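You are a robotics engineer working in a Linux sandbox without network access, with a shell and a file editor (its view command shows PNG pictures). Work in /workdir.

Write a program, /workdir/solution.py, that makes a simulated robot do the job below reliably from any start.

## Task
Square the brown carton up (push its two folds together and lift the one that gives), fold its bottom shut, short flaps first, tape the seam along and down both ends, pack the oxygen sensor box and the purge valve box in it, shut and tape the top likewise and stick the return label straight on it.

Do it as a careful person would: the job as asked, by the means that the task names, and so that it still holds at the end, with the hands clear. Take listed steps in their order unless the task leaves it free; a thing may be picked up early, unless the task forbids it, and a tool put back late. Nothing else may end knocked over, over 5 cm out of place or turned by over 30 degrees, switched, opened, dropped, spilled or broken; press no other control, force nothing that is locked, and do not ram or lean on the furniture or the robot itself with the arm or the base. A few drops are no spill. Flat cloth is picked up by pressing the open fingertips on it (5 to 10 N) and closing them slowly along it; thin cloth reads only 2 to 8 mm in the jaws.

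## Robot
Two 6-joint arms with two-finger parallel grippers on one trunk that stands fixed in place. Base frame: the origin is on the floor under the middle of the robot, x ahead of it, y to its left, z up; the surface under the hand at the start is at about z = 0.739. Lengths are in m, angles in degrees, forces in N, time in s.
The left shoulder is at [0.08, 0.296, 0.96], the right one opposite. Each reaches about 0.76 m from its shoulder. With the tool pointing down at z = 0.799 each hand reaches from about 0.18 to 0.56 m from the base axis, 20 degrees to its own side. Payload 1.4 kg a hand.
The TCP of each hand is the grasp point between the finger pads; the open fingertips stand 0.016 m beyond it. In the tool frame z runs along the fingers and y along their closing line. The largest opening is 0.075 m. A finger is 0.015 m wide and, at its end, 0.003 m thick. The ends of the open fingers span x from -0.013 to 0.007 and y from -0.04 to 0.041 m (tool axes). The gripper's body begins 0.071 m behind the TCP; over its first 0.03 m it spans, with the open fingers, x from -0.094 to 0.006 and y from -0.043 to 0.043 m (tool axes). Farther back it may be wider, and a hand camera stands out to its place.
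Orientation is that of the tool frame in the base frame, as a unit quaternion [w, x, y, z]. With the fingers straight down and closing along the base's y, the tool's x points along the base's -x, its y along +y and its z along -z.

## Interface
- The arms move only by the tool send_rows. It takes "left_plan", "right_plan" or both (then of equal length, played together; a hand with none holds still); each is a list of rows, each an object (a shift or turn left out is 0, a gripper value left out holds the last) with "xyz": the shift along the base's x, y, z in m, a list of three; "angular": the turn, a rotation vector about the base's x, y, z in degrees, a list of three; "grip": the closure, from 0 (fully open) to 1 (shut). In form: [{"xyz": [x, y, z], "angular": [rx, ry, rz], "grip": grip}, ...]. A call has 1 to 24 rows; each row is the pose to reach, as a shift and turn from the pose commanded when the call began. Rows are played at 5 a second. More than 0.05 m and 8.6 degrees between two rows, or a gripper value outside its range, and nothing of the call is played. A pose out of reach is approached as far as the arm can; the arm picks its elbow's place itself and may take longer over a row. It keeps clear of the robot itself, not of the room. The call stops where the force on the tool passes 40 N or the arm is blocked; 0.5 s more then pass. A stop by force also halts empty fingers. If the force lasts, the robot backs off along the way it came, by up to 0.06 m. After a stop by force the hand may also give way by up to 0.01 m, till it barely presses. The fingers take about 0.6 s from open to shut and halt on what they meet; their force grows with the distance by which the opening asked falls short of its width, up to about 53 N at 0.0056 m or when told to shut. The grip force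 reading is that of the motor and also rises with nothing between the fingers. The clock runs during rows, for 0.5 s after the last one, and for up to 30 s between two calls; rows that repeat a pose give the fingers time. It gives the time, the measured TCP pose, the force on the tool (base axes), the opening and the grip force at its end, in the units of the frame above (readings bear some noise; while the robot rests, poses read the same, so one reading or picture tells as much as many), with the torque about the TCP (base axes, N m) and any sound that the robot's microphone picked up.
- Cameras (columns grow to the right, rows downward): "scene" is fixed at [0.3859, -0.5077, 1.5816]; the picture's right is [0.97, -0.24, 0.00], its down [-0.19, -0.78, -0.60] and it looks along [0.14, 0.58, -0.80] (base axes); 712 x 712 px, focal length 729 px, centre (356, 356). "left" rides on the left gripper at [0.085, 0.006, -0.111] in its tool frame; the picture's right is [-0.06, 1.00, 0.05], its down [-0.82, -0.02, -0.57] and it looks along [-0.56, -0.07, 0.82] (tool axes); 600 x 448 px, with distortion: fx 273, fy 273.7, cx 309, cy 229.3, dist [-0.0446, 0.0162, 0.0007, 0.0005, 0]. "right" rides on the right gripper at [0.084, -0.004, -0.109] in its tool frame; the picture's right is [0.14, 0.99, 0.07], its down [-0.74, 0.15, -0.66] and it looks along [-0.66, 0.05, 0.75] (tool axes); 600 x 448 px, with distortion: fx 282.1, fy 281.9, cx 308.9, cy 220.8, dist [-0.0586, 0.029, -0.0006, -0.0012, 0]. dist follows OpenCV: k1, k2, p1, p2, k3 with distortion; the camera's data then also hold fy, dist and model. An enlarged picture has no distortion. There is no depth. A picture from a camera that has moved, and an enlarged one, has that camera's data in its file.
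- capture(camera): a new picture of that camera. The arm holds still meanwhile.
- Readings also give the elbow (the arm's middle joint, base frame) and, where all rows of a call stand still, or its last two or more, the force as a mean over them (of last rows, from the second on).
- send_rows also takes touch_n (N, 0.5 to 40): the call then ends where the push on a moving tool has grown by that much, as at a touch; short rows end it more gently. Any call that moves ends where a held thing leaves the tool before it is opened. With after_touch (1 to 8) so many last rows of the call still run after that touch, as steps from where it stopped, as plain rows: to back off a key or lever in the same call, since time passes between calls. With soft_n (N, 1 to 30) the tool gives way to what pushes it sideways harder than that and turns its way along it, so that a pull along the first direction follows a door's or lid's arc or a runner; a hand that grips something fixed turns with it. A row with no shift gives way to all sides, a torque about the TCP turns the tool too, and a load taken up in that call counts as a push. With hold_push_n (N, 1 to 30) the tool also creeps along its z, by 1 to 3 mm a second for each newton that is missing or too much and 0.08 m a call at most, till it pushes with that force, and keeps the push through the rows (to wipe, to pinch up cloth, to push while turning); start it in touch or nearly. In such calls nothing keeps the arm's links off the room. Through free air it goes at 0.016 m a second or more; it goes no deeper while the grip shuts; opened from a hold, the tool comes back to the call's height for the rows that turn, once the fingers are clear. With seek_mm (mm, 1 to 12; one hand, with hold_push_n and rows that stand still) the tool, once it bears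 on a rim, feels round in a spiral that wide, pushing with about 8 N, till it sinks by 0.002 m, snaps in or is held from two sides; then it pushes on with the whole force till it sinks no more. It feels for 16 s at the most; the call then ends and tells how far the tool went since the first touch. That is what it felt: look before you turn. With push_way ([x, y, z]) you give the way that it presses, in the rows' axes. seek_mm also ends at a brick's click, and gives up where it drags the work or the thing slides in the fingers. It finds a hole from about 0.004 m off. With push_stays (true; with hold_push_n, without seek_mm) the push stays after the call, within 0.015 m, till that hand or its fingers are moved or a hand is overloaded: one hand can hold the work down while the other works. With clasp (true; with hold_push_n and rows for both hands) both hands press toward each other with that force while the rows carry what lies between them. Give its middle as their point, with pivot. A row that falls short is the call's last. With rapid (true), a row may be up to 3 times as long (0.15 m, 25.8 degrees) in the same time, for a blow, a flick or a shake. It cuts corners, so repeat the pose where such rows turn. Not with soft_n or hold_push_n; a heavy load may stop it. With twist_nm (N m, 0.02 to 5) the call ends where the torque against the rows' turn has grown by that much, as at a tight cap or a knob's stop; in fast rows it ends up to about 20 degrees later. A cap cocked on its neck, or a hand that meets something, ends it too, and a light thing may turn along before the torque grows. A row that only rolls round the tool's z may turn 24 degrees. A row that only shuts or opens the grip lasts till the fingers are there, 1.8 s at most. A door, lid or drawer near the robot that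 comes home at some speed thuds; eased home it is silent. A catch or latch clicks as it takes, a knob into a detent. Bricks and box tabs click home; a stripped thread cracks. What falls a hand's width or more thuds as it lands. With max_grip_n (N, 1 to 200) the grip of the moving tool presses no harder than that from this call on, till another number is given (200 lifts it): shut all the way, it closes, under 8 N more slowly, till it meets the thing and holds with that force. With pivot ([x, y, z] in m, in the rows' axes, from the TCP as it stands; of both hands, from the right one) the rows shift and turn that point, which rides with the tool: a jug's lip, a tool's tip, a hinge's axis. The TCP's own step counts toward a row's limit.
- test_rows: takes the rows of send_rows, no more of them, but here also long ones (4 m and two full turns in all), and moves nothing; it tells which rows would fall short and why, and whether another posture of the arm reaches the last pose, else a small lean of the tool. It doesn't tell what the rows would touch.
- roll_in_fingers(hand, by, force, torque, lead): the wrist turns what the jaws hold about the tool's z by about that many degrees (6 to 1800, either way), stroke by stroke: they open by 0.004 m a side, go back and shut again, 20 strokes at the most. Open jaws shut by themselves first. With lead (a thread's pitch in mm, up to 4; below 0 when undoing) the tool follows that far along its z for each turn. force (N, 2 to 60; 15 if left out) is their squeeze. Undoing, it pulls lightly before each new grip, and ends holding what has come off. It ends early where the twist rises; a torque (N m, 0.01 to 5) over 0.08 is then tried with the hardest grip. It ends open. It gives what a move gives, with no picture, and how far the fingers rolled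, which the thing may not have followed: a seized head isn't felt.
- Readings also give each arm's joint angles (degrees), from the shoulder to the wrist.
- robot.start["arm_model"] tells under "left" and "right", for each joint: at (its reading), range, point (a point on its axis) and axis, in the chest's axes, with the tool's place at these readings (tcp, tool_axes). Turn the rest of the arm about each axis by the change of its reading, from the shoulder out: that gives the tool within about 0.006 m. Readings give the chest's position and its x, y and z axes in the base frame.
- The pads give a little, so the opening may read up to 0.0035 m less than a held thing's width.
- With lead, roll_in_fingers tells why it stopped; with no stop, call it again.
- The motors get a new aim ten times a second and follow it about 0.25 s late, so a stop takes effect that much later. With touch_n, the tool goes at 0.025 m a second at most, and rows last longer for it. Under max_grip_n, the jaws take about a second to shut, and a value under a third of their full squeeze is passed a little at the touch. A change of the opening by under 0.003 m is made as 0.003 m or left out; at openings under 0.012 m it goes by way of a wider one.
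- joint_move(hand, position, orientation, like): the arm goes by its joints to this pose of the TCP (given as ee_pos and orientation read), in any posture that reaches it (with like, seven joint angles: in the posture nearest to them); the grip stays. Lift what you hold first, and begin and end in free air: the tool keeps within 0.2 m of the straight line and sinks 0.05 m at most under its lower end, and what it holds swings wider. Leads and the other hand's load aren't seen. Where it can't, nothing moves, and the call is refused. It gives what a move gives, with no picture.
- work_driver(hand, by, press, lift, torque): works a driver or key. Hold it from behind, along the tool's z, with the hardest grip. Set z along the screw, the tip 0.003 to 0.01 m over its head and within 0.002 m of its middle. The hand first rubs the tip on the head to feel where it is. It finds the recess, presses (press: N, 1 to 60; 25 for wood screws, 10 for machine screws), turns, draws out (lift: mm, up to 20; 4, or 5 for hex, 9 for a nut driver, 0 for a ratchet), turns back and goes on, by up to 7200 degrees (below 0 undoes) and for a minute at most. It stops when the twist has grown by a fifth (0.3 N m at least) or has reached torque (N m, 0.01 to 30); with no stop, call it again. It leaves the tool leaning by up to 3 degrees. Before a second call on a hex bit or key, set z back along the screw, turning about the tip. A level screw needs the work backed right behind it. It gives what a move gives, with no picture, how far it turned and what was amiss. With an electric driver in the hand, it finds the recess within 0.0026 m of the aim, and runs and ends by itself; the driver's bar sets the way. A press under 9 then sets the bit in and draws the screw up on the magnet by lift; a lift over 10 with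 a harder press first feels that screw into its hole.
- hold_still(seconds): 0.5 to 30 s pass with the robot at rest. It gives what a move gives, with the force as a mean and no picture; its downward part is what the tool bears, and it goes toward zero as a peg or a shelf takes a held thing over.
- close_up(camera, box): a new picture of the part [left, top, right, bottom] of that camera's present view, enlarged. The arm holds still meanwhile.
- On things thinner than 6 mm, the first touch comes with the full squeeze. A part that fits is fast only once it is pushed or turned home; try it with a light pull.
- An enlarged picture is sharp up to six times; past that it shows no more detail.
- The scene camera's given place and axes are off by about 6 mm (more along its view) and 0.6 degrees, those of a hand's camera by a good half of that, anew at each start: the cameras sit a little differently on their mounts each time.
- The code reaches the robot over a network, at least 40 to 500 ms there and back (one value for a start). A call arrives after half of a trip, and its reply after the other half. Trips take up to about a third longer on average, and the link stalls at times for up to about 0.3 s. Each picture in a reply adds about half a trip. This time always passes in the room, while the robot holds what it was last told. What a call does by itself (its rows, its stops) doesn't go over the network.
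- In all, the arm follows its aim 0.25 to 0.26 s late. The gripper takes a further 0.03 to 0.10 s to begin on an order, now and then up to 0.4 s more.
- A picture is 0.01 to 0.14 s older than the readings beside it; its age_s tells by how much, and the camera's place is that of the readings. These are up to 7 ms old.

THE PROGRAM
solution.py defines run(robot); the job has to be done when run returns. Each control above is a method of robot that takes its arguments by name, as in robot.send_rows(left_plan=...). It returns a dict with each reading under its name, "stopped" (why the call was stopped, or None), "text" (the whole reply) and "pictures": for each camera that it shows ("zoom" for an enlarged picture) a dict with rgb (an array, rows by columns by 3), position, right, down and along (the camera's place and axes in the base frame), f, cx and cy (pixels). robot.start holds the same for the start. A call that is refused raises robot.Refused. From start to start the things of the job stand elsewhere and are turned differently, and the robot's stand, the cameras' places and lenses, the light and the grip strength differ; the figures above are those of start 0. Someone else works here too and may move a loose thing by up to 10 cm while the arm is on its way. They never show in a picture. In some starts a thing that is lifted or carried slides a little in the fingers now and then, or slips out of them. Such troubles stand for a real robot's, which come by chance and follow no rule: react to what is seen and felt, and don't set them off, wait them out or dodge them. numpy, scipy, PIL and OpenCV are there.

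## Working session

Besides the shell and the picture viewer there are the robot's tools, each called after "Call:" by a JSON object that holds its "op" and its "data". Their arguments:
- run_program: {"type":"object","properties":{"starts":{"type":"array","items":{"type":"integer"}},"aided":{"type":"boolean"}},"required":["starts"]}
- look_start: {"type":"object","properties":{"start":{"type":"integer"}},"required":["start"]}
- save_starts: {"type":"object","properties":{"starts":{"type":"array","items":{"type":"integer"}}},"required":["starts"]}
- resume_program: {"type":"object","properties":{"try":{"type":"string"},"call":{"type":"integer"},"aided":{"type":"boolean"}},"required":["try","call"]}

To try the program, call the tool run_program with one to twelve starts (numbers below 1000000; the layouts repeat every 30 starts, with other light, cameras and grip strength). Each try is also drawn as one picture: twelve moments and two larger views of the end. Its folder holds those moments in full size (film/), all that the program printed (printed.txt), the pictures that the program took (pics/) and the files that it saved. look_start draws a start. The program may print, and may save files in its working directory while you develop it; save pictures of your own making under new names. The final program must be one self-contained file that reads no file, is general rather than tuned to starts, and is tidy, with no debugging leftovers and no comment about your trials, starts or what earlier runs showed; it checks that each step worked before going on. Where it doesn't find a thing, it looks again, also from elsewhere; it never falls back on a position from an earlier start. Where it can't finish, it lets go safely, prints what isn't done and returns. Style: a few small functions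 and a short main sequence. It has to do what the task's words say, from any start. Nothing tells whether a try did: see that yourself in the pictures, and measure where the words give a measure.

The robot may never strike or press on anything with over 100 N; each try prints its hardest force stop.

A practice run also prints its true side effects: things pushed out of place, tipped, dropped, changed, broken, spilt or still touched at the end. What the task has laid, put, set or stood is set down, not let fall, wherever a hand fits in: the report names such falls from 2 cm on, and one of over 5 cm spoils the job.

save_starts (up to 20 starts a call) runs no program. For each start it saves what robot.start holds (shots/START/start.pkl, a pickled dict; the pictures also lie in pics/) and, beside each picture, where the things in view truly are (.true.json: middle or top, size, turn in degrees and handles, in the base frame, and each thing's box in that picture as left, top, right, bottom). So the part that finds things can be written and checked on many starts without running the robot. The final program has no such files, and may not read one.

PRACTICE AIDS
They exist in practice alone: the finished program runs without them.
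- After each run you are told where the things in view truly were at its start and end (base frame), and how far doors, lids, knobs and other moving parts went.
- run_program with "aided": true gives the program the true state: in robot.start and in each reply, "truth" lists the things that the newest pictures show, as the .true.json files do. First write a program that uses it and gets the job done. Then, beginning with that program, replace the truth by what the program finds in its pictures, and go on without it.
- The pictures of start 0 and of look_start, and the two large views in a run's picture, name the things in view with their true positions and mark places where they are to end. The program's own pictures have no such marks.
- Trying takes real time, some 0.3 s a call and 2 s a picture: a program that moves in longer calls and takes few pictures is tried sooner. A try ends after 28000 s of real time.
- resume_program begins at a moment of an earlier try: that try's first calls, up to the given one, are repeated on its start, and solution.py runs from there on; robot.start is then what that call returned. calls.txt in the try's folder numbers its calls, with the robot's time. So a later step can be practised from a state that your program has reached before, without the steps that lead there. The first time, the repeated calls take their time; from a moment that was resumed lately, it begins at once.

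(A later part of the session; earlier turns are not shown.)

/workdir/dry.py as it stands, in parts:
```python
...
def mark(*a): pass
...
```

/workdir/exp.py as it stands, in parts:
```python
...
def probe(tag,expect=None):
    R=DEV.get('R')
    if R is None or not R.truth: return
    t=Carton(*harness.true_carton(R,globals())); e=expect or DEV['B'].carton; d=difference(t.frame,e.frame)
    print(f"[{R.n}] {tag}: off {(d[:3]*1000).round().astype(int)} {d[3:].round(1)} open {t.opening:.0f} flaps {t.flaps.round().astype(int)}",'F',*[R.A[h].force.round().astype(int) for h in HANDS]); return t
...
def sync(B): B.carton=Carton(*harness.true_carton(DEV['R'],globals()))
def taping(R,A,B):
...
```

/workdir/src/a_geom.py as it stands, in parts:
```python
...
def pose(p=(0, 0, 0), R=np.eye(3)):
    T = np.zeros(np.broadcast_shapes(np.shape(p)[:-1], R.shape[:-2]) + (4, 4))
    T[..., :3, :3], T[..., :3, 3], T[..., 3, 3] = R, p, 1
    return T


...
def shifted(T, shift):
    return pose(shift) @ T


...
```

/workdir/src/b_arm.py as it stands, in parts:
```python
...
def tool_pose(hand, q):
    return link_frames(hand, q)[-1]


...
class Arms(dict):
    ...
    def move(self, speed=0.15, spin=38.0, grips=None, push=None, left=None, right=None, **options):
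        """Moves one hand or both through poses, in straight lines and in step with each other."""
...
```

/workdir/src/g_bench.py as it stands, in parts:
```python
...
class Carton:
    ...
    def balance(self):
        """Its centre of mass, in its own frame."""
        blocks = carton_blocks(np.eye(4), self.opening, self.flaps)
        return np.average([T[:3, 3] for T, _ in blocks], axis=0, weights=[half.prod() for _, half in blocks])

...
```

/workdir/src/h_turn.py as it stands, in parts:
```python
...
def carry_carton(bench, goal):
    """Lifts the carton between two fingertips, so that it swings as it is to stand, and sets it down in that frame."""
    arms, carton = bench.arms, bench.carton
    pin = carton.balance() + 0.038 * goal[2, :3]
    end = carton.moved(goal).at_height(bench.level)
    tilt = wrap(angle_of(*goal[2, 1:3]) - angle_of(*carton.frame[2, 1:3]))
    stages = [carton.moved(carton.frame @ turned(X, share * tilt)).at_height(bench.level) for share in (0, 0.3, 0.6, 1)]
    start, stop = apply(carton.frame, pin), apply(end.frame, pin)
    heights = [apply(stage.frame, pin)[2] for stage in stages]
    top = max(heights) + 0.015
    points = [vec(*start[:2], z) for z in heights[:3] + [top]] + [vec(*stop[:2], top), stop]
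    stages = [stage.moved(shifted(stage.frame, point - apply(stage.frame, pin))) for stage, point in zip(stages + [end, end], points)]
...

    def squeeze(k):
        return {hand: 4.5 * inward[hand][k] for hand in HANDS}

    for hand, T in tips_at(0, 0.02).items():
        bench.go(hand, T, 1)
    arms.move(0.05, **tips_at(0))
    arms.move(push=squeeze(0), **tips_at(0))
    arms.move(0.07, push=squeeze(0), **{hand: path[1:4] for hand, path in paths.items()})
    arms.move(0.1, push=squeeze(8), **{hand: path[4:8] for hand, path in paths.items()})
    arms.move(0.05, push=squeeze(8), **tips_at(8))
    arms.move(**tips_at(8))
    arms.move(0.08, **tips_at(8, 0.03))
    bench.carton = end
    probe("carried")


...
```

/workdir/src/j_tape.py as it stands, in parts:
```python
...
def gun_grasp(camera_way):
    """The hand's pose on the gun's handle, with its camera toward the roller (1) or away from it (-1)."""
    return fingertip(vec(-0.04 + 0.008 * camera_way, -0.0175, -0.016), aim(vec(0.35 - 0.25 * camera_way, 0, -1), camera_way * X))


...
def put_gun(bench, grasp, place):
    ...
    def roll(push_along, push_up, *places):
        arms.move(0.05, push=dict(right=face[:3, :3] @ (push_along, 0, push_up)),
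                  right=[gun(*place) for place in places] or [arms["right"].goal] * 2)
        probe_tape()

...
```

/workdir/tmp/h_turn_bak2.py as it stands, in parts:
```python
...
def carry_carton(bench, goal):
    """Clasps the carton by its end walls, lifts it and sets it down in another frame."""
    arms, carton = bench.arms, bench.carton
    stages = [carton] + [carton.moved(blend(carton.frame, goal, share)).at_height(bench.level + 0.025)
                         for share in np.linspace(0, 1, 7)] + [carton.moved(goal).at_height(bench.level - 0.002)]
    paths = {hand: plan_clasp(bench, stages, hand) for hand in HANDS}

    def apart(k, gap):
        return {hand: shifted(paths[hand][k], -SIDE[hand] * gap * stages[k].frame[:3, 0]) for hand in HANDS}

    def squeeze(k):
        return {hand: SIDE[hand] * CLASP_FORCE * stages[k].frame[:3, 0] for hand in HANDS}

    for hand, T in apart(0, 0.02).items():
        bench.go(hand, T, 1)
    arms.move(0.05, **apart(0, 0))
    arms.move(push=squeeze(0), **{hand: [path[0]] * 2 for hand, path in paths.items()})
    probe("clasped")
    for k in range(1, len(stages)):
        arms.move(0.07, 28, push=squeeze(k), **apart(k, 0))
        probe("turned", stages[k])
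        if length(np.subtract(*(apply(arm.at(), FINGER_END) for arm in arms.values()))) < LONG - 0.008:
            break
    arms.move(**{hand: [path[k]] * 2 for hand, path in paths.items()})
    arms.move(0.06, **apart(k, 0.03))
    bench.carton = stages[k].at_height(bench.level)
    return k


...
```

```bash
cd /workdir && cat src/i_flaps.py src/j_tape.py; cat exp.py; cat tmp/e.py; cat off.py dry.py; cat solution.py harness.py
```

```text
# --------------------------------------------------------- folding the flaps

PUSH_RADIUS, PUSH_OFF = 0.066, 0.005


def side_toward(carton, way):
    return max(range(4), key=lambda side: unit(carton.on_flap(side, 0, 0) - carton.frame[:3, 3]) @ way)


class Fold:
    """One hand's way over the outside of the flap that lies `outward` from the carton's middle."""

    def __init__(self, bench, hand, outward, last, torque, ending=None):
        self.arm, self.carton, self.torque = bench.arms[hand], Carton(bench.carton.frame, 90, bench.carton.flaps), torque
        self.side, self.angles = side_toward(self.carton, outward), np.arange(0, last + 1, 18)
        knots = sorted({*range(0, len(self.angles), 2), len(self.angles) - 1})

        def wish(T, k):
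            middles, radii = arm_balls(hand, solve_joints(hand, T)[0], 0.0)
            own_half = np.min(((middles - self.carton.frame[:3, 3]) @ outward - radii)[..., :44], -1)
            return np.maximum(0, 1 - own_half / 0.012) ** 2 + (ending(T) if ending and k == knots[-1] else 0)

        scenes = {k: (bench.blocks(self.carton.folded((self.side, self.side - 2), self.angles[k])),) for k in knots}
        points = [self.carton.on_flap(self.side, a, PUSH_RADIUS, PUSH_OFF) for a in self.angles]
        self.lead = np.zeros(3)
        self.path, cost = plan_stroke(hand, points, scenes, wish)
        note("fold", hand, cost, 0.6)

    def place(self, angle, radius=PUSH_RADIUS, off=PUSH_OFF):
        step = np.clip(angle / 18, 0, len(self.path) - 1.001)
        lean = blend(self.path[int(step)], self.path[int(step) + 1], step % 1)[:3, :3]
        return fingertip(self.carton.on_flap(self.side, angle, radius, off), lean)

    def push(self, angle, radius=PUSH_RADIUS):
        return min(1, angle / 14) * self.torque / radius * self.carton.hinge(self.side, angle - 4)[:3, 2]


def bend(arms, folds, first, last, radius=PUSH_RADIUS, down=0.0, against=1.0):
    """Leads fingertips round their creases, making up for what the arms give; a hand with no flap bears against the push."""
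    angles = np.r_[first + 4, np.linspace(first + 8, last, int((last - first) / 9))]
    places, lead = {hand: arms[hand].goal for hand in HANDS}, {hand: np.zeros(3) for hand in HANDS}
    lead.update({fold.arm.hand: fold.lead for fold in folds})
    for angle, now in zip(angles, np.interp(angles, (last - 40, last), (PUSH_RADIUS, radius))):
        places.update({fold.arm.hand: fold.place(angle, now) for fold in folds})
        pushes = {fold.arm.hand: fold.push(angle, now) for fold in folds}
        bearing = {hand: -against * pushes[OTHER[hand]] * (1, 1, 0) - down * Z for hand in HANDS if hand not in pushes}
        for _ in range(5):
            arms.move(0.06, push=pushes | bearing, **{hand: shifted(T, lead[hand]) for hand, T in places.items()})
            misses = {hand: (apply(T, FINGER_END) - arms[hand].tip()) * (1, 1, hand in pushes) for hand, T in places.items()}
            for hand, miss in misses.items():
                lead[hand] += 0.6 * miss
            note("bend %.0f %s %s" % (angle, *(np.ravel([1000 * m[h] for h in HANDS]).astype(int) for m in (misses, lead))), "", 0)
            if max(length(miss) for miss in misses.values()) < 0.008:
                break
        if max(length(shift) for shift in lead.values()) > 0.045:
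            raise Failed("a flap did not fold")


def plan_brace(bench, fold, tilt, beside):
    """Poses that pinch a flap from above, square the carton by it and tilt it in, which keeps the carton square."""
    square = fold.carton.folded([fold.side], tilt)

    def poses(x):
        up = square.upper_end() * Y
        grasp = fingertip(0.06 * up, aim(x[..., :1] * X - up, np.sign(x[..., 1:]) * X))
        return [carton.hinge(fold.side, angle) @ shifted(grasp, off * up)
                for carton, angle, off in ((bench.carton, 0, 0.05), (bench.carton, 0, 0), (square, tilt, 0), (square, tilt / 2, 0.05))]

    def cost(x):
        return x[:, 0] ** 2 + sum(risk(fold.arm.hand, T, *scene, 0.03, (), 12) for T, scene in zip(poses(x), scenes))

    scenes = [(bench.blocks(), None)] * 2 + [(bench.blocks(square), beside), ([], beside)]
    x, worst = search(cost, (-1.2, -1), (1.2, 1), 40, 3)
    note("brace %s" % x, fold.arm.hand, worst, 0.5)
    return poses(x)


def fold_braced(bench, first, second, target, radius, down, tilt):
    """Folds the first flap while the other hand holds the carton by the second one, then the second one."""
    arms, one, two = bench.arms, first.arm.hand, second.arm.hand
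    brace = plan_brace(bench, second, tilt, bench.balls(one, first.place(target, radius)))
    bench.go(one, first.place(0, off=0.03), 1)
    bench.go(two, brace[0], 0.55)
    arms.move(0.1, **{two: brace[1]})
    print("pinch", arms.grip(two, 1))
    arms.move(0.05, 25, push={two: -2 * Z}, **{two: brace[2]})
    probe("braced")
    arms.move(0.06, **{one: first.place(0)})
    bend(arms, [first], 0, target, radius, down=2)
    probe("first")
    arms.move(push={one: first.push(target, radius) * down}, **{hand: arms[hand].goal for hand in HANDS})
    arms.grip(two, 0.5)
    arms.move(**{two: brace[3]})
    bench.carton = first.carton.folded([first.side], target).folded([second.side], 0.4 * tilt)
    bench.go(two, second.place(0, off=0.025), 1)
    arms.move(0.06, **{two: second.place(0.4 * tilt)})
    bend(arms, [second], 0.4 * tilt, target, down=down * first.torque / radius, against=0.6)
    probe("second")


def fold_short_flaps(bench):
    """Bends them far in, so that they spring back to about level."""
    arms, along = bench.arms, bench.carton.face()[:3, 0]
    left, right = (Fold(bench, hand, -SIDE[hand] * along, 162, 0.27) for hand in HANDS)
    fold_braced(bench, left, right, 82, 0.038, 1, 32)
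    arms.move(0.05, push=dict(left=left.push(85)), left=left.place(85))
    bend(arms, [left, right], 85, 163)
    probe("bent")
    arms.move(0.1, **{fold.arm.hand: [fold.place(angle) for angle in (130, 100, 70, 40)] for fold in (left, right)})
    bench.carton = bench.carton.folded((LEFT, RIGHT), 90)
    probe("short")


def fold_long_flaps(bench):
    """Folds them and leaves the left hand on them, a finger on either side of the seam."""
    arms, face = bench.arms, bench.carton.face()

    def hold(across, tilt):
        return face @ fingertip(vec(0, across, PUSH_OFF), rot(X, -tilt) @ aim(X - Z, -X))

    left = Fold(bench, "left", face[:3, 1], 90, 0.45, lambda T: np.sum((T - hold(0.02, 20))[:, :3, :3] ** 2, (1, 2)))
    holding = arm_balls("left", solve_joints("left", hold(0, 0))[0], 0.03)
    right = Fold(bench, "right", -face[:3, 1], 90, 0.45, lambda T: risk("right", T, [], holding))
    fold_braced(bench, right, left, 90, PUSH_RADIUS, 2, 0)
    force = left.torque / PUSH_RADIUS
    bench.carton = bench.carton.folded(range(4), 90)
    arms.move(0.03, push=dict(left=-force * Z), left=hold(0.016, 8))
    arms.move(0.08, push=dict(left=-force * Z), grips=dict(left=0.6), left=hold(0, 8))
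    arms.move(0.02, 15, push=dict(left=-1.7 * force * Z), left=hold(0, 0), right=right.place(90))
    arms.move(right=right.place(90) @ pose(-0.06 * Z))
    probe("held")


# -------------------------------------------------------------------- taping

ROLLER, ROLLER_RADIUS = vec(0.1425, -0.051, 0), 0.012
GUN_BALLS = np.array([(0.04 + 0.026 * cosd(a), 0.009 + 0.026 * sind(a), 0, 0.032) for a in range(0, 360, 60)]
                     + [(x, -0.0175, 0, 0.02) for x in (-0.135, -0.1, -0.065)]
                     + [(0.105, -0.03, 0, 0.028), (0.1425, -0.051, 0.014, 0.013), (0.1425, -0.051, -0.014, 0.013)])


def gun_grasp(camera_way):
    """The hand's pose on the gun's handle, with its camera toward the roller (1) or away from it (-1)."""
    return fingertip(vec(-0.04 + 0.008 * camera_way, -0.0175, -0.016), aim(vec(0.35 - 0.25 * camera_way, 0, -1), camera_way * X))


def take_gun(bench, camera_way):
    arms, grasp = bench.arms, gun_grasp(camera_way)
    bench.go("right", shifted(bench.gun @ grasp, 0.07 * Z), 0.3)
    arms.move(0.08, right=bench.gun @ grasp)
    print("gun width", arms.grip("right", 1))
    arms["right"].carry(4.4, apply(inv(grasp), 0.02 * X), apply(inv(grasp), ROLLER),
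                        np.c_[apply(inv(grasp), GUN_BALLS[:, :3]), GUN_BALLS[:, 3]])
    bench.things.pop("gun", None)
    arms.move(0.1, right=shifted(bench.gun @ grasp, 0.06 * Z))
    return grasp


def put_gun(bench, grasp, place):
    arms = bench.arms
    bench.go("right", shifted(place @ grasp, 0.05 * Z))
    arms.move(0.06, right=place @ grasp)
    arms["right"].carry()
    arms.move(right=place @ grasp)
    arms.grip("right", 0.3)
    arms.move(right=shifted(place @ grasp, 0.08 * Z))
    bench.gun, bench.things["gun"] = place, (place, vec(0.154, 0.063, 0.029))


def hold_beside_seam(bench, strokes):
    """Presses the carton down with the left hand, out of the way of the right one at these poses."""
    arms, face = bench.arms, bench.carton.face()
    blocks, passing = bench.blocks(), [np.concatenate(part) for part in zip(*(bench.balls("right", T) for T in strokes))]

    def hold(x):
        return fingertip(apply(face, vec(x[..., 0], x[..., 1], 0.002)), leaning(*x[..., 2:].T))

    x, cost = search(lambda x: risk("left", hold(x), blocks, passing) + 0.3 * hold(x)[:, 2, 2],
                     (-0.085, 0.05, -40, -70, -120), (0, 0.065, 50, 0, 60))
    note("beside %s" % x, "left", cost + 0.3)
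    arms.move(left=arms["left"].goal)
    arms.move(grips=dict(left=1), left=arms["left"].goal @ pose(-0.03 * Z))
    bench.go("left", shifted(hold(x), 0.02 * Z))
    arms.move(0.05, left=hold(x))
    press(arms, "left", -12 * Z)


def press(arms, hand, force):
    arms.move(push={hand: force}, **{hand: [arms[hand].goal] * 3})


def tape_seam(bench, grasp):
    arms, face, end = bench.arms, bench.carton.face(), LONG / 2 + BOARD + ROLLER_RADIUS

    def gun(along, up, raised):
        return face @ pose((along, 0, up), rot(X, 90) @ rot(Z, -raised)) @ pose(-ROLLER) @ grasp

    def roll(push_along, push_up, *places):
        arms.move(0.05, push=dict(right=face[:3, :3] @ (push_along, 0, push_up)),
                  right=[gun(*place) for place in places] or [arms["right"].goal] * 2)
        probe_tape()

    bench.go("right", gun(end + 0.02, -0.06, 100))
    roll(0, 0, (end, -0.06, 100))
    roll(-5, 0)
    roll(-5, 0.6, (end, -0.008, 100))
    roll(-1, 0.3)
    roll(-0.3, 0, (end - 0.002, 0.004, 95), (end - 0.012, 0.014, 90), (end - 0.024, 0.014, 85))
    roll(0, -6)
    roll(-0.5, -6, (0.06, ROLLER_RADIUS, 80))
    rest = ((0, ROLLER_RADIUS, 80), (0.024 - end, ROLLER_RADIUS, 75), (-end, -0.012, 35), (-end, -0.06, 35), (-end, -0.06, 60))
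    hold_beside_seam(bench, [gun(*place) for place in rest])
    roll(-0.5, -6, *rest[:2])
    roll(0, -0.5)
    roll(0, 0, (0.01 - end, ROLLER_RADIUS, 55), (-0.002 - end, 0.002, 40), rest[2])
    roll(5, 0)
    roll(5, -0.5, rest[3])
    return roll, gun
# helpers for experiments; exec'd into solution globals
import time,pickle
from harness import state,mark
def tip(p,R): return pose(vec(*p)-R@FINGER_END,R)
def other(A,h): o=A[OTHER[h]]; return arm_balls(o.hand,solve_joints(o.hand,o.goal)[0],o.width)
def fat(blocks,d=0.008): return [(T,h+d) for T,h in blocks]
def go(A,h,T,blocks,held=(),**k):
    way,r=plan_way(h,A[h].goal,T,blocks,other(A,h),A[h].width,held)
    if r>0.7: print('  way risk',h,round(float(r),2))
    return A.move(0.22,40,**{h:way},**k)
ROLLER=vec(0.1425,-0.051,0)
def gun_at(p,forward,raise_):
    f=unit(forward); Rg=np.column_stack([f,Z,np.cross(f,Z)])@rot(Z,-raise_)
    return pose(p,Rg)@pose(-ROLLER)
def look_from(A,h,cam,P,env,M):
    def T(x): return pose(cam,leaning(*x.T))@pose(-M[:3,3])
    x,c=search(lambda x:risk(h,T(x),env,other(A,h),touching=0)+8*(1-((T(x)@M)[:,:3,:3]@unit([0,-0.42,1]))@unit(P-cam)),(-60,-120,-170),(120,120,170))
    if c>0.5: print('  look cost',c)
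    go(A,h,T(x),env)
def zoom(R,A,h,P,half=70):
    v=View(A,h); p=np.clip(v.pixels(P),half,(600-half,448-half)); return R.close_up(camera=h,box=[int(a) for a in (p[0]-half,p[1]-half*.75,p[0]+half,p[1]+half*.75)])
DEV={}; QUIET=("bend",)
def note(what,hand,value,least=0.0):
    if value>=least and not what.startswith(QUIET): print(f'  {what} {hand} {value:.2f}')
def cdiff(a,b):
    d=difference(a.frame,b.frame); return f"d {(d[:3]*1000).round()} {d[3:].round(1)} open {a.opening-b.opening:.1f} flaps {(a.flaps-b.flaps).round()}"
def probe(tag,expect=None):
    R=DEV.get('R')
    if R is None or not R.truth: return
    t=Carton(*harness.true_carton(R,globals())); e=expect or DEV['B'].carton; d=difference(t.frame,e.frame)
    print(f"[{R.n}] {tag}: off {(d[:3]*1000).round().astype(int)} {d[3:].round(1)} open {t.opening:.0f} flaps {t.flaps.round().astype(int)}",'F',*[R.A[h].force.round().astype(int) for h in HANDS]); return t
def resume(robot,run,n):
    R,A=harness.begin(robot,globals(),run,n); W=R.mem['W']; DEV['R']=R
    for h in HANDS:
        if np.allclose(getattr(A[h],'mount',np.eye(4)),np.eye(4)): View(A,h)
    things={k:(W@pose(t['centre'],rot(Z,t['yaw'])),np.array(t['size'])/2) for k,n in dict(blue='oxygen sensor box',green='purge valve box',feeder='label feeder',label='return label',gun='red tape gun').items() for t in [R.truth.get(n)] if t}
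    B=DEV['B']=Bench(A,R.mem['C'][2,3],Carton(*harness.true_carton(R,globals())),things)
    return R,A,B
def sync(B): B.carton=Carton(*harness.true_carton(DEV['R'],globals()))
def taping(R,A,B):
    g=gun_grasp(1); F=B.carton.face(); U=F[:3,0]
    def Q(u,z,a,v=0): return gun_at(apply(F,(u,v,z)),U,a)@g
    def rep(tag,cams=(),box=None):
        if 'R' not in DEV: return
        for c in cams: R.capture(camera=c)
        if box: R.close_up(camera='scene',box=box)
        print(R.n,tag,(1000*apply(inv(F),apply(A['right'].at(),A['right'].end))).round(),(A['right'].force@F[:3,:3]).round(1),[k for k in R.fresh if 'carton' not in k and k not in ('oxygen sensor box', 'purge valve box', 'return label', 'red tape gun', 'label feeder','leaflet')] or '',A.reply.get('heard',''))
    return F,U,Q,rep
def probe_tape():
    if 'R' not in DEV: return
    R=DEV['R']; A=R.A; F=DEV['B'].carton.face()
    print(R.n,(1000*apply(inv(F),apply(A['right'].at(),A['right'].end))).round().astype(int),(A['right'].force@F[:3,:3]).round().astype(int),A.reply.get('heard','').replace(', ',''))
def spot(B,x,y,a,end): return pose((x,y,B.level),rot(Z,a)@rot(X,90*end))
def ex(R,A,B):
    real='R' in DEV; B.gun=R.mem['gun']; B.things['gun']=(B.gun,vec(0.154, 0.063, 0.029))
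    roll,gun=tape_seam(B,take_gun(B,1))
    if real: probe('taped'); mark(R,'taped')
    for a in (45,52,60,70): roll(3,0,(-.1355,-.06,a))
    if real: R.capture(camera='scene'); R.capture(camera='left')
    roll(0,0,(-.16,-.06,70)); roll(0,0,(-.18,-.03,70)); roll(0,0,(-.18,.04,70))
    if real: R.capture(camera='scene'); R.capture(camera='left')
FROM=('059_start0',198)
import sys,types; sys.path.insert(0,'/workdir')
import harness,dev; harness.load(globals()); exec(open('/workdir/exp.py').read())
def note(*a): pass
def fake(carton,things={}):
    arms={h:types.SimpleNamespace(hand=h,goal=tool_pose(h,vec(40*SIDE[h],-20,100,60,0,0)),width=0.0,held=()) for h in HANDS}
    return Bench(arms,0.74,carton.at_height(0.74),dict(things))
def lying(x,y,a,t=0,flaps=np.zeros(8),opening=90): return Carton(pose((x,y,0.9),rot(Z,a)@rot(X,t)),opening,flaps).at_height(0.74)
def layout(s):
    T=dev.truth(s); c=T.get('brown carton')
    if not c: return None
    things={k:(pose((*t['centre'][:2],0.74+t['size'][2]/2),rot(Z,t['yaw'])),np.array(t['size'])/2) for k,n in dict(blue='oxygen sensor box',green='purge valve box',feeder='label feeder',gun='red tape gun').items() for t in [T.get(n)] if t}
    return c['centre'][0],c['centre'][1],c['yaw'],things
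class FakeRobot:
    """plays rows without physics"""
    def __init__(s,start): s.start=start; s.r=dict(start); s.n=0; s.T={h:read_pose(start,h) for h in HANDS}; harness.LOG[0]=s
    def send_rows(s,**k):
        s.n+=1
        for h in HANDS:
            if h+'_plan' in k:
                a=s.A[h]; T=inv(a.stand)@a.goal; q=solve_joints(h,T)[0]; f=link_frames(h,q); T=tool_pose(h,q-a.zero-joint_give(weight_torques(f)+a.burden(f),a.way))
                s.r[h+'_ee_pos']=T[:3,3]; s.r[h+'_orientation']=np.roll(Rotation.from_matrix(T[:3,:3]).as_quat(),1)
                if 'grip' in k[h+'_plan'][-1]: s.r[h+'_grip_width']=0.075*(1-k[h+'_plan'][-1]['grip'])
        return dict(s.r,stopped=None,text='')
def dry(run,n):
    L=[l for l in harness.readlog(run) if l['n']<=n]; st=[l['reply'] for l in L if 'left_ee_pos' in l['reply']][-1]
    R=FakeRobot(st); A=R.A=Arms(R)
    for h in A: A[h].__dict__.update(L[-1]['arms'][h]); A[h].note(st)
    R.mem=L[-1]['mem']; R.truth={}
    for l in L: harness.Log.note(R,l['reply'])
    W=R.mem['W']; things={k:(W@pose(t['centre'],rot(Z,t['yaw'])),np.array(t['size'])/2) for k,n in dict(blue='oxygen sensor box',green='purge valve box',feeder='label feeder',label='return label',gun='red tape gun').items() for t in [R.truth.get(n)] if t}
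    return R,A,Bench(A,R.mem['C'][2,3],Carton(*harness.true_carton(R,globals(),None)),things)
def note(what,hand,value,least=0.0):
    if not what.startswith('bend'): print(f'  {what} {hand} {value:.2f}')
exec(open('/workdir/off.py').read()); exec(open('/workdir/tmp/e.py').read())
def mark(*a): pass
ex(*dry(*FROM))
import sys; sys.path.insert(0,'/workdir')
import harness,dev; harness.load(globals()); exec(open('/workdir/exp.py').read()); exec(open('/workdir/tmp/e.py').read())
def run(robot):
    ex(*resume(robot,*FROM))
"""development harness: logs calls, lets experiments resume."""
import os,sys,glob,pickle,time,json,numpy as np
np.set_printoptions(precision=3,suppress=True,linewidth=160)
def load(g):
    for f in sorted(glob.glob('/workdir/src/*.py')): exec(compile(open(f).read(),f,'exec'),g)
    wr=g['within_reach']
    def within_reach(hand,T):
        U=wr(hand,T)
        if U is not T:
            d=np.linalg.norm(U[:3,3]-T[:3,3]); a=np.linalg.norm(g['turn_of'](U[:3,:3]@T[:3,:3].T))
            if (d>0.003 or a>8) and g.get('_last')!=(hand,LOG[0].n): g['_last']=(hand,LOG[0].n); print(f'  clamp {hand} {d*1000:.0f}mm {a:.0f}deg',g['solve_joints'](hand,T)[0].round())
        return U
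    g['within_reach']=within_reach
LOG=[None]
class Log:
    def __init__(s,robot,n0=0):
        s.r=robot; s.start=robot.start; s.Refused=robot.Refused; s.n=n0; s.f=open('log.pkl','ab'); s.truth={}; s.t0=time.time()
        s.note(robot.start); s.hook=None; s.mem={}; s.A=None; LOG[0]=s
    def note(s,r):
        t=r.get('truth') if isinstance(r,dict) else None
        if t:
            s.fresh={x['name']:x for x in (t['things'] if isinstance(t,dict) else t)}
            s.truth.update(s.fresh)
    def __getattr__(s,name):
        fn=getattr(s.r,name)
        def call(**k):
            t=time.time(); r=fn(**k); s.n+=1; s.note(r)
            pickle.dump(dict(n=s.n,arms={h:dict(a.__dict__) for h,a in s.A.items()} if s.A else None,mem=s.mem,name=name,args=k,dt=time.time()-t,reply={a:b for a,b in r.items() if a!='pictures'},pics=list(r.get('pictures',{}))),s.f); s.f.flush()
            if r.get('stopped'): print(f'[{s.n}] STOPPED',r['stopped'][:150])
            for key in r:
                if 'reach' in key or 'clear' in key: print(f'[{s.n}]',key,r[key])
            if s.hook: s.hook(name,r)
            return r
        return call
def readlog(run):
    d=run if str(run).startswith('/') else '/workdir/runs/'+run if isinstance(run,str) else glob.glob(f'/workdir/runs/{int(run):03d}_*')[0]
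    out=[]
    with open(d+'/log.pkl','rb') as f:
        while True:
            try: out.append(pickle.load(f))
            except EOFError: return out
def state(R,tag='',cam='scene'):
    if cam: R.capture(camera=cam)
    T=R.fresh; c=T.get('brown carton',{})
    w=[(180-T['brown carton back wall']['now']) if 'back' in n else T[n]['now'] for n in T if n.endswith('wall')]
    f=lambda e:' '.join(f"{n[0].upper()}{T['brown carton %s %s flap'%(n,e)]['now']:.0f}" if 'brown carton %s %s flap'%(n,e) in T else n[0]+'?' for n in ('left','right','front','back'))
    print(f'[{R.n}] {tag}: c',c.get('centre'),'yaw',c.get('yaw'),'tilt',c.get('tilt'),'wall',w[:1],'bot',f('bottom'),'top',f('top'))
def save(R,**k): pickle.dump(k,open(f'state_{R.n}.pkl','wb'))
def restore(run,n):
    return pickle.load(open(glob.glob(f'/workdir/runs/{int(run):03d}_*')[0]+f'/state_{n}.pkl','rb'))

def begin(robot,g,run=None,n=0):
    R=Log(robot,n)
    if run:
        L=[l for l in readlog(run) if l['n']<=n]
        assert L[-1]['n']==n
        for l in L: R.note(l['reply']); pickle.dump(l,R.f)
        R.note(robot.start)
        if 'left_ee_pos' not in R.start: R.start=[l['reply'] for l in L if 'left_ee_pos' in l['reply']][-1]
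    A=g['Arms'](R); R.A=A
    if run:
        for h in A:
            A[h].__dict__.update(L[-1]['arms'][h]); A[h].note(R.start)
        R.mem=L[-1]['mem']
    return R,A
def mark(R,tag):
    R.hold_still(seconds=0.5); print('MARK',tag,R.n)
def calibrated(R,A,g):
    import dev
    views=g['look_around'](A); cal=g['Calibration'](A,views); c=R.truth['brown carton']
    C=cal.level_on(g['pose']([*c['centre'][:2],c['foot_top_z'][0]],g['rot']([0,0,1],c['yaw'])))
    R.mem['C']=C; R.mem['W']=C@g['inv'](g['pose']([*c['centre'][:2],c['foot_top_z'][0]],g['rot']([0,0,1],true_yaw(R))))
    dev.saveviews(views,R.truth); mark(R,'calibrated'); return C
def true_yaw(R):
    T=R.truth; d=np.subtract(T['brown carton back wall']['pivot'],T['brown carton']['centre']); return np.degrees(np.arctan2(d[1],d[0]))
SIDES=('front','right','back','left')
def true_carton(R,g,cam='scene'):
    """pose (in the program's frame), opening and flaps from the truth"""
    if cam: R.capture(camera=cam)
    T=R.truth; F=R.fresh
    w=[(180-F[n]['now']) if 'back' in n else F[n]['now'] for n in F if n.endswith('wall')]; th=w[0] if w else T['brown carton right wall']['now']
    fl=np.array([T.get(f'brown carton {s} {e} flap',{}).get('now',0) for e in ('bottom','top') for s in SIDES])
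    B=g['carton_blocks'](np.eye(4),th,fl); a=[];b=[]
    for k,s in enumerate(SIDES):
        for j,n in enumerate((f'brown carton {s} wall' if k else 'brown carton',f'brown carton {s} bottom flap',f'brown carton {s} top flap')):
            if n in F: a.append(B[3*k+j][0][:3,3]); b.append(F[n]['centre'])
    a,b=np.array(a),np.array(b); Rm=g['Rotation'].align_vectors(b-b.mean(0),a-a.mean(0))[0].as_matrix()
    return R.mem['W']@g['pose'](b.mean(0)-Rm@a.mean(0),Rm),th,fl
def true_blocks(R,g,skip=()):
    W=R.mem['W']; z=R.mem['C'][2,3]; pose,rot,vec=g['pose'],g['rot'],g['vec']
    B=[(pose((0.75,-0.2,z-0.05)),vec(0.5,1,0.05))]
    for n in ('oxygen sensor box','purge valve box','label feeder','return label','red tape gun'):
        if n in R.truth and n not in skip: t=R.truth[n]; B.append((W@pose(t['centre'],rot([0,0,1],t['yaw'])),np.array(t['size'])/2))
    return B
```

View /workdir/start0/pics/000_scene.png

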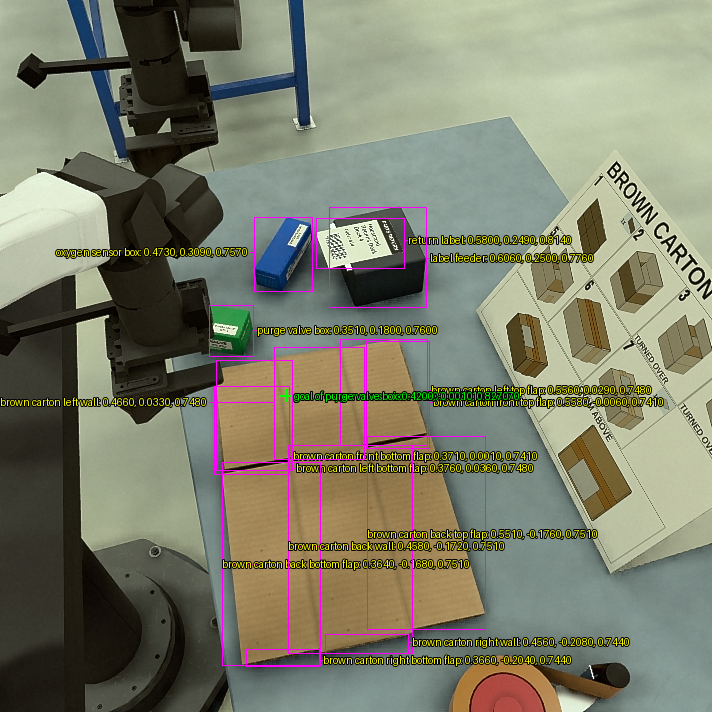

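```bash
cd /workdir && ls runs/060_start0 runs/060_start0/pics | tail -30; cat runs/060_start0/printed.txt | tail -30; cat dev.py lg.py sheet.py; cat runs/019_start0/solution.py; cat runs/018_start0/solution.py
```

```text
runs/060_start0:
calls.txt
film
film.png
log.pkl
pics
printed.txt
solution.py

runs/060_start0/pics:
237_scene.json
237_scene.png
263_scene.json
263_scene.png
269_scene.json
269_scene.png
270_left.json
270_left.png
274_scene.json
274_scene.png
275_left.json
275_left.png
gun width 0.0219
206 [141   3 -55] [ 4  3 -4] 
207 [140   3 -55] [ 6  1 -4] 
208 [138   4  -1] [ 6  2 -3] riprip
209 [135   4   2] [-1 -2 -4] 
210 [109   1  19] [ 3  1 -4] 
211 [106  -4  11] [1 1 0] rip
212 [61  0 11] [1 2 2] riprip
  beside [ -0.085   0.065   4.895 -37.684 -35.391] left 0.06
218 [-109   -1   11] [ 1 -2  0] ripriprip
219 [-110   -1   11] [ 1 -1 -5] 
220 [-137    0  -10] [ 0  1 -2] 
221 [-134   -1  -11] [-4  1 -3] rip
222 [-134   -1  -58] [-4  0 -2] rip
[223] taped: off [ 2 -3  0] [-0.  -0.   1.8] open 92 flaps [90 91 90 90  0  0  0  3] F [ 0  1 12] [-2  3 -2]
MARK taped 224
225 [-136    0  -59] [-5  2 -6] 
226 [-138    1  -58] [-4  2 -4] snap
227 [-141    2  -56] [-5  2 -4] 
228 [-146    8  -49] [-5  2 -1] 
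231 [-162    0  -60] [ 2 -2 -5] 
232 [-180   -1  -30] [ 2  0 -7] 
233 [-180    0   41] [ 0 -1 -6] 
import json,pickle,numpy as np,cv2
def truth(s):
    T={}
    for c in ['scene','right','left']:
        for t in json.load(open(f'/workdir/shots/{s}/pics/000_{c}.true.json'))['things']: T[t['name']]=t
    return T
def start(s): return pickle.load(open(f'/workdir/shots/{s}/start.pkl','rb'))
def loadpic(path):
    p=json.load(open(path[:-4]+'.json'))
    p={k:(np.array(v) if isinstance(v,list) else v) for k,v in p.items()}
    p['rgb']=cv2.imread(path)[:,:,::-1].copy()
    return p
def project(p,P):
    d=np.asarray(P,float)-p['position']
    z=d@p['along']; z=np.where(z>1e-3,z,np.nan)
    x=d@p['right']/z; y=d@p['down']/z
    if 'dist' in p:
        k1,k2,p1,p2,k3=p['dist']; r=x*x+y*y; g=1+k1*r+k2*r*r+k3*r**3
        x,y=x*g+2*p1*x*y+p2*(r+2*x*x),y*g+p1*(r+2*y*y)+2*p2*x*y
    return np.stack([p['cx']+p['f']*x,p['cy']+p.get('fy',p['f'])*y],-1)
def topview(p,z,x0=0.0,x1=1.0,y0=-0.9,y1=0.6,res=0.003):
    X,Y=np.meshgrid(np.arange(x1,x0,-res),np.arange(y1,y0,-res),indexing='ij')
    uv=np.nan_to_num(project(p,np.stack([X,Y,np.full_like(X,z)],-1)),nan=-9).astype(np.float32)-0.5
    return cv2.remap(p['rgb'],uv[...,0],uv[...,1],cv2.INTER_LINEAR)
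def views(run,g,name='views.pkl'):
    vs,T=pickle.load(open(f'/workdir/runs/{run}/{name}','rb')); out=[]
    for d in vs:
        v=g['View'].__new__(g['View']); v.__dict__.update(d); out.append(v); v.maps={}
        v.tones=np.log(cv2.GaussianBlur(v.rgb,(0,0),0.7).astype(np.float32)+60)
        if 'hidden' not in d:
            import types; v.widths=dict(left=0,right=0); v.hidden=g['robot_mask'](v,{h:types.SimpleNamespace(zero=np.zeros(6)) for h in ('left','right')})
    return out,T
def tile(ims,cols,path='/workdir/tmp/s.png',w=None):
    if w: ims=[cv2.resize(i,(w,int(i.shape[0]*w/i.shape[1])),interpolation=cv2.INTER_AREA) for i in ims]
    H=max(i.shape[0] for i in ims); W=max(i.shape[1] for i in ims); S=np.zeros((H*((len(ims)+cols-1)//cols),W*min(cols,len(ims)),3),np.uint8)
    for k,i in enumerate(ims): S[H*(k//cols):H*(k//cols)+i.shape[0],W*(k%cols):W*(k%cols)+i.shape[1]]=i if i.ndim==3 else i[...,None]
    cv2.imwrite(path,S[:,:,::-1])
def line(im,px,col=(0,255,0),closed=False):
    px=np.asarray(px); 
    if closed: px=np.r_[px,px[:1]]
    for a,b in zip(px,px[1:]):
        if abs(np.r_[a,b]).max()<5000: cv2.line(im,tuple((a*16).astype(int)),tuple((b*16).astype(int)),col,1,cv2.LINE_AA,4)

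def saveviews(vs,T,name='views.pkl'): pickle.dump(([{k:x for k,x in v.__dict__.items() if k not in('tones','maps')} for v in vs],T),open(name,'wb'))
def overlay(g,v,blocks,colour='brown',reach=4,spacing=0.008):
    im=v.rgb.copy(); im[v.hidden>0]=im[v.hidden>0]//2+np.array([0,0,50],np.uint8)
    index,local,at,way,found=g['find_edges'](v,blocks,colour,reach,spacing)
    if len(index):
        px=v.pixels(g['on_blocks'](blocks,index,local))
        for p,a,f in zip(px,at,found): cv2.circle(im,tuple((p*16).astype(int)),20,(0,255,0) if f and np.linalg.norm(p-a)<2 else (255,0,0),-1,cv2.LINE_AA,4)
    return im
import sys
exec(open('/workdir/off.py').read())
run=sys.argv[1]; run=int(run) if run.isdigit() else run
a,b=int(sys.argv[2]),int(sys.argv[3])
for l in harness.readlog(run):
    r=l['reply']
    if a<=l['n']<=b and 'left_ee_pos' in r:
        tips=[]
        for h in HANDS:
            arm=Arm.__new__(Arm); arm.__dict__.update(l['arms'][h]); arm.note(r); p=apply(arm.at(),arm.end); tips.append((p,((p-apply(arm.goal,arm.end))*1000).round().astype(int),arm.force.round().astype(int),round(arm.width,3)))
        print(l['n'],l['name'][:4],r.get('t'),*tips[0],'|',*tips[1],'d %.3f'%length(tips[0][0]-tips[1][0]),[ (k,v) for k,v in r.items() if not k.startswith(('left','right','chest','t','pic','stop'))] or '')
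import sys
from PIL import Image, ImageDraw
def sheet(files,out,cols=3,w=None,label=True):
    ims=[Image.open(f).convert('RGB') for f in files]
    if w: ims=[i.resize((w,int(i.height*w/i.width)),Image.LANCZOS) for i in ims]
    W=max(i.width for i in ims);H=max(i.height for i in ims)
    rows=(len(ims)+cols-1)//cols
    S=Image.new('RGB',(W*min(cols,len(ims)),H*rows))
    for k,i in enumerate(ims):
        if label:
            d=ImageDraw.Draw(i); d.rectangle([0,0,110,12],fill=(0,0,0)); d.text((2,0),files[k].split('/')[-1][:-4],fill=(255,255,0))
        S.paste(i,(W*(k%cols),H*(k//cols)))
    S.save(out)
if __name__=='__main__':
    sheet(sys.argv[3:],'tmp/s.png',int(sys.argv[1]),int(sys.argv[2]) or None)
import sys; sys.path.insert(0,'/workdir')
import harness,dev,time,pickle; harness.load(globals()); from harness import state,mark
def tip(p,R): return pose(vec(*p)-R@FINGER_END,R)
def run(robot):
    R,A=harness.begin(robot,globals(),'017_start0',45); C=R.mem['C']
    def rep(tag,cam='scene'):
        print(' ',*[f"{(apply(inv(C)@A[h].at(),FINGER_END)*1000).round()} {A[h].force}" for h in HANDS[1:]],end=''); R.capture(camera=cam); print(tag,[R.fresh[n]['now'] for n in R.fresh if n.endswith('t wall')],R.fresh.get('brown carton',{}).get('tilt'))
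    RR=aim([-sind(55),0,-cosd(55)],-Y)
    def Q(a,off=0.0035,r=0.165): return C@tip((0.117+r*cosd(a)+off*sind(a),-0.035,0.0035+r*sind(a)-off*cosd(a)),RR)
    a0=45
    for a1,a2,hold in ((92,5,0.5),(92,5,20),(120,10,0.5),(150,20,0.5),(170,20,0.5)):
        A.move(0.12,right=[Q(a) for a in np.arange(a0,a1+1,5)]); R.hold_still(seconds=hold); rep(a1)
        A.move(0.12,right=[Q(a) for a in np.arange(a1,a2-1,-5)]); rep(f'back {a2}'); a0=a2
import sys; sys.path.insert(0,'/workdir')
import harness,dev,time,pickle; harness.load(globals()); from harness import state,mark
def tip(p,R): return pose(vec(*p)-R@FINGER_END,R)
def run(robot):
    R,A=harness.begin(robot,globals(),'017_start0',45); C=R.mem['C']
    def rep(tag,cam='scene'):
        print(' ',*[f"{(apply(inv(C)@A[h].at(),FINGER_END)*1000).round()} {A[h].force}" for h in HANDS[1:]],end=''); R.capture(camera=cam); print(tag,[R.fresh[n]['now'] for n in R.fresh if n.endswith('t wall')],R.fresh.get('brown carton',{}).get('tilt'))
    RR=aim([-sind(55),0,-cosd(55)],-Y)
    def Q(a,off=0.0035,r=0.165): return C@tip((0.117+r*cosd(a)+off*sind(a),-0.035,0.0035+r*sind(a)-off*cosd(a)),RR)
    a0=45
    for a1 in (60,90,105,120):
        A.move(0.06,right=[Q(a) for a in np.arange(a0,a1+1,5)]); rep(a1)
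        A.move(0.06,right=[Q(a) for a in np.arange(a1,a1-46,-5)]); rep('back'); a0=a1-45
        R.hold_still(seconds=5); rep('5 s')
    mark(R,'done'); R.capture(camera='left'); R.capture(camera='right')
```

```bash
cd /workdir && python3 - <<'E'
import re
s=open('src/j_tape.py').read()
s=s.replace('''    roll(5, -0.5, rest[3])
    return roll, gun
''','''    roll(5, -0.5, rest[3])
    roll(3, 0, rest[4])
    roll(0, 0, (-end - 0.025, -0.06, 60), (-end - 0.04, -0.03, 60), (-end - 0.04, 0.05, 60))
''')
open('src/j_tape.py','w').write(s)
s=open('src/h_turn.py').read()
s=s.replace("pin = carton.balance() + 0.038 * goal[2, :3]","pin = carton.balance() + 0.058 * goal[2, :3]").replace("4.5 * inward","8 * inward")
s=s.replace('''    arms.move(0.07, push=squeeze(0), **{hand: path[1:4] for hand, path in paths.items()})
''','''    probe("clasped")
    arms.move(0.07, push=squeeze(0), **{hand: path[1:4] for hand, path in paths.items()})
    probe("lifted", stages[3])
''')
open('src/h_turn.py','w').write(s)
E
cat > tmp/e.py <<'E'
def ex(R,A,B):
    real='R' in DEV; B.gun=R.mem['gun']; B.things.pop('gun',None)
    F,U,Q,rep=taping(R,A,B); e=-.1355
    A.move(0.05,push=dict(right=3*U),right=Q(e,-.06,60)); rep('cut')
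    A.move(0.08,right=[Q(e-.025,-.06,60),Q(e-.04,-.03,60),Q(e-.04,.05,60)]); rep('off')
    A.move(left=A['left'].goal); A.move(left=shifted(A['left'].goal,0.06*Z))
    B.go('left',tool_pose('left',vec(20,-10,100,70,0,0)))
    put_gun(B,gun_grasp(1),B.gun)
    if real: probe('parked'); sync(B); mark(R,'parked')
    carry_carton(B,pose((0.47,-0.1,0.8),rot(Z,-90)@rot(X,180)))
    if real: mark(R,'laid')
FROM=('060_start0',224)
E
python3 dry.py
```

```text
  way left 0.00
  way right 0.00
  clasp left 0.05
  clasp right 0.26
  way left 0.00
  way right 0.00
```

Call:
{"op": "resume_program", "data": {"try": "060_start0", "call": 224, "aided": true}}

```text
start 0: the program ran to its end; ended at 401 s after 30 calls; force stops 0; side effects: ship carton front bottom is still touched; picture: runs/061_start0/film.png
truly, at the start (base frame, m): brown carton middle [0.465, -0.003, 0.741], turned -92.0 degrees; oxygen sensor box middle [0.473, 0.309, 0.757], turned 55.0 degrees; brown carton inside top [0.42, -0.001, 0.827], turned -92.0 degrees; purge valve box middle [0.351, 0.18, 0.76], turned -25.0 degrees; return label middle [0.58, 0.249, 0.814], turned -88.0 degrees; brown carton front bottom flap middle [0.371, 0.001, 0.741], turned to 0.0 degrees (shut 90.0, open 0.0); brown carton left bottom flap middle [0.376, 0.036, 0.748], turned to 0.0 degrees (shut 90.0, open 0.0); brown carton back bottom flap middle [0.364, -0.168, 0.751], turned to 0.0 degrees (shut 90.0, open 0.0); brown carton right bottom flap middle [0.366, -0.204, 0.744], turned to -0.0 degrees (shut 90.0, open 0.0); brown carton left wall middle [0.466, 0.033, 0.748], turned to 2.0 degrees (shut 90.0, open 0.0); brown carton back wall middle [0.458, -0.172, 0.751], turned to 178.0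 degrees (shut 90.0, open 0.0); brown carton right wall middle [0.456, -0.208, 0.744], turned to 2.0 degrees (shut 90.0, open 0.0); brown carton left top flap middle [0.556, 0.029, 0.748], turned to 0.0 degrees (shut 90.0, open 0.0); brown carton front top flap middle [0.558, -0.006, 0.741], turned to 0.0 degrees (shut 90.0, open 0.0); brown carton back top flap middle [0.551, -0.176, 0.751], turned to 0.0 degrees (shut 90.0, open 0.0); label feeder middle [0.606, 0.25, 0.776], turned -88.0 degrees
truly, at the end (base frame, m): brown carton middle [0.356, -0.178, 0.904], turned -62.0 degrees; oxygen sensor box middle [0.473, 0.309, 0.757], turned 55.0 degrees; brown carton inside top [0.439, -0.148, 0.946], turned -62.0 degrees; purge valve box middle [0.357, 0.227, 0.76], turned -2.0 degrees; return label middle [0.58, 0.249, 0.814], turned -88.0 degrees; brown carton right bottom flap middle [0.472, -0.213, 0.925], turned to 90.6 degrees (shut 90.0, open 0.0); brown carton right wall middle [0.486, -0.237, 0.868], turned to 92.0 degrees (shut 90.0, open 0.0); brown carton front bottom flap middle [0.402, -0.17, 0.952], turned to 90.3 degrees (shut 90.0, open 0.0); brown carton back wall middle [0.507, -0.091, 0.904], turned to 88.0 degrees (shut 90.0, open 0.0); brown carton left wall middle [0.377, -0.031, 0.941], turned to 92.0 degrees (shut 90.0, open 0.0); brown carton left bottom flap middle [0.405, -0.079, 0.972], turned to 90.1 degrees (shut 90.0, open 0.0); brown carton back bottom flap middle [0.476, -0.124, 0.953], turned to 90.2 degrees (shut 90.0, open 0.0); brown carton right top flap middle [0.472, -0.213, 0.782], turned to 0.0 degrees (shut 90.0, open 0.0); brown carton front top flap middle [0.344, -0.152, 0.815], turned to 2.4 degrees (shut 90.0,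 open 0.0); red tape gun middle [0.718, -0.361, 0.766], turned 176.0 degrees; label feeder middle [0.606, 0.25, 0.776], turned -88.0 degrees
truly, parts that move: brown carton front bottom flap turns from 90 (shut) to 0 (open) degrees: 0 at the start, 0 to 90.3 on the way, 90.3 at the end; brown carton left bottom flap turns from 90 (shut) to 0 (open) degrees: 0 at the start, 0 to 90.1 on the way, 90.1 at the end; brown carton back bottom flap turns from 90 (shut) to 0 (open) degrees: 0 at the start, 0 to 90.3 on the way, 90.2 at the end; brown carton right bottom flap turns from 90 (shut) to 0 (open) degrees: -0 at the start, -0 to 90.7 on the way, 90.6 at the end; brown carton left wall turns from 90 (shut) to 0 (open) degrees: 2 at the start, 2 to 92.1 on the way, 92 at the end; brown carton back wall turns from 90 (shut) to 0 (open) degrees: 178 at the start, 87.9 to 178 on the way, 88 at the end; brown carton right wall turns from 90 (shut) to 0 (open) degrees: 2 at the start, 2 to 92.1 on the way, 92 at the end; brown carton left top flap turns from 90 (shut) to 0 (open) degrees: 0 at the start, 0 to 0 on the way, 0 at the end
226 cut [-103.    6.  -42.] [-1.5  1.4  0.5]  
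227 off [-171.   11.   70.] [-0.5  0.3 -1.9]  
[237] parked: off [0 0 0] [ 0. -0. -0.] open 92 flaps [90 91 90 90  0  0 -1  3] F [2 1 2] [-1  1 -3]
MARK parked 239
[242] right hand out of reach, approached as far as the arm can row 9 (row 9: joint 4 at its end (1 is at the shoulder); short by 0.01 m and 4.0 degrees)
[246] clasped: off [-21  19   0] [-0.   0.1 -6.3] open 92 flaps [90 91 90 90  0  0 -1  3] F [-2  2  1] [0 0 0]
[248] lifted: off [ 12  48 -14] [ 51.  -74.1  -5.2] open 92 flaps [90 91 90 90  0  0 -1  3] F [ 0 -1 -3] [ 5 -4 -1]
[253] carried: off [-40 -26  75] [ 35.3 -82.3   9.2] open 92 flaps [90 91 90 90  2  0 -1  3] F [ 2 -1 -2] [ 4 -1  6]
MARK laid 254
```

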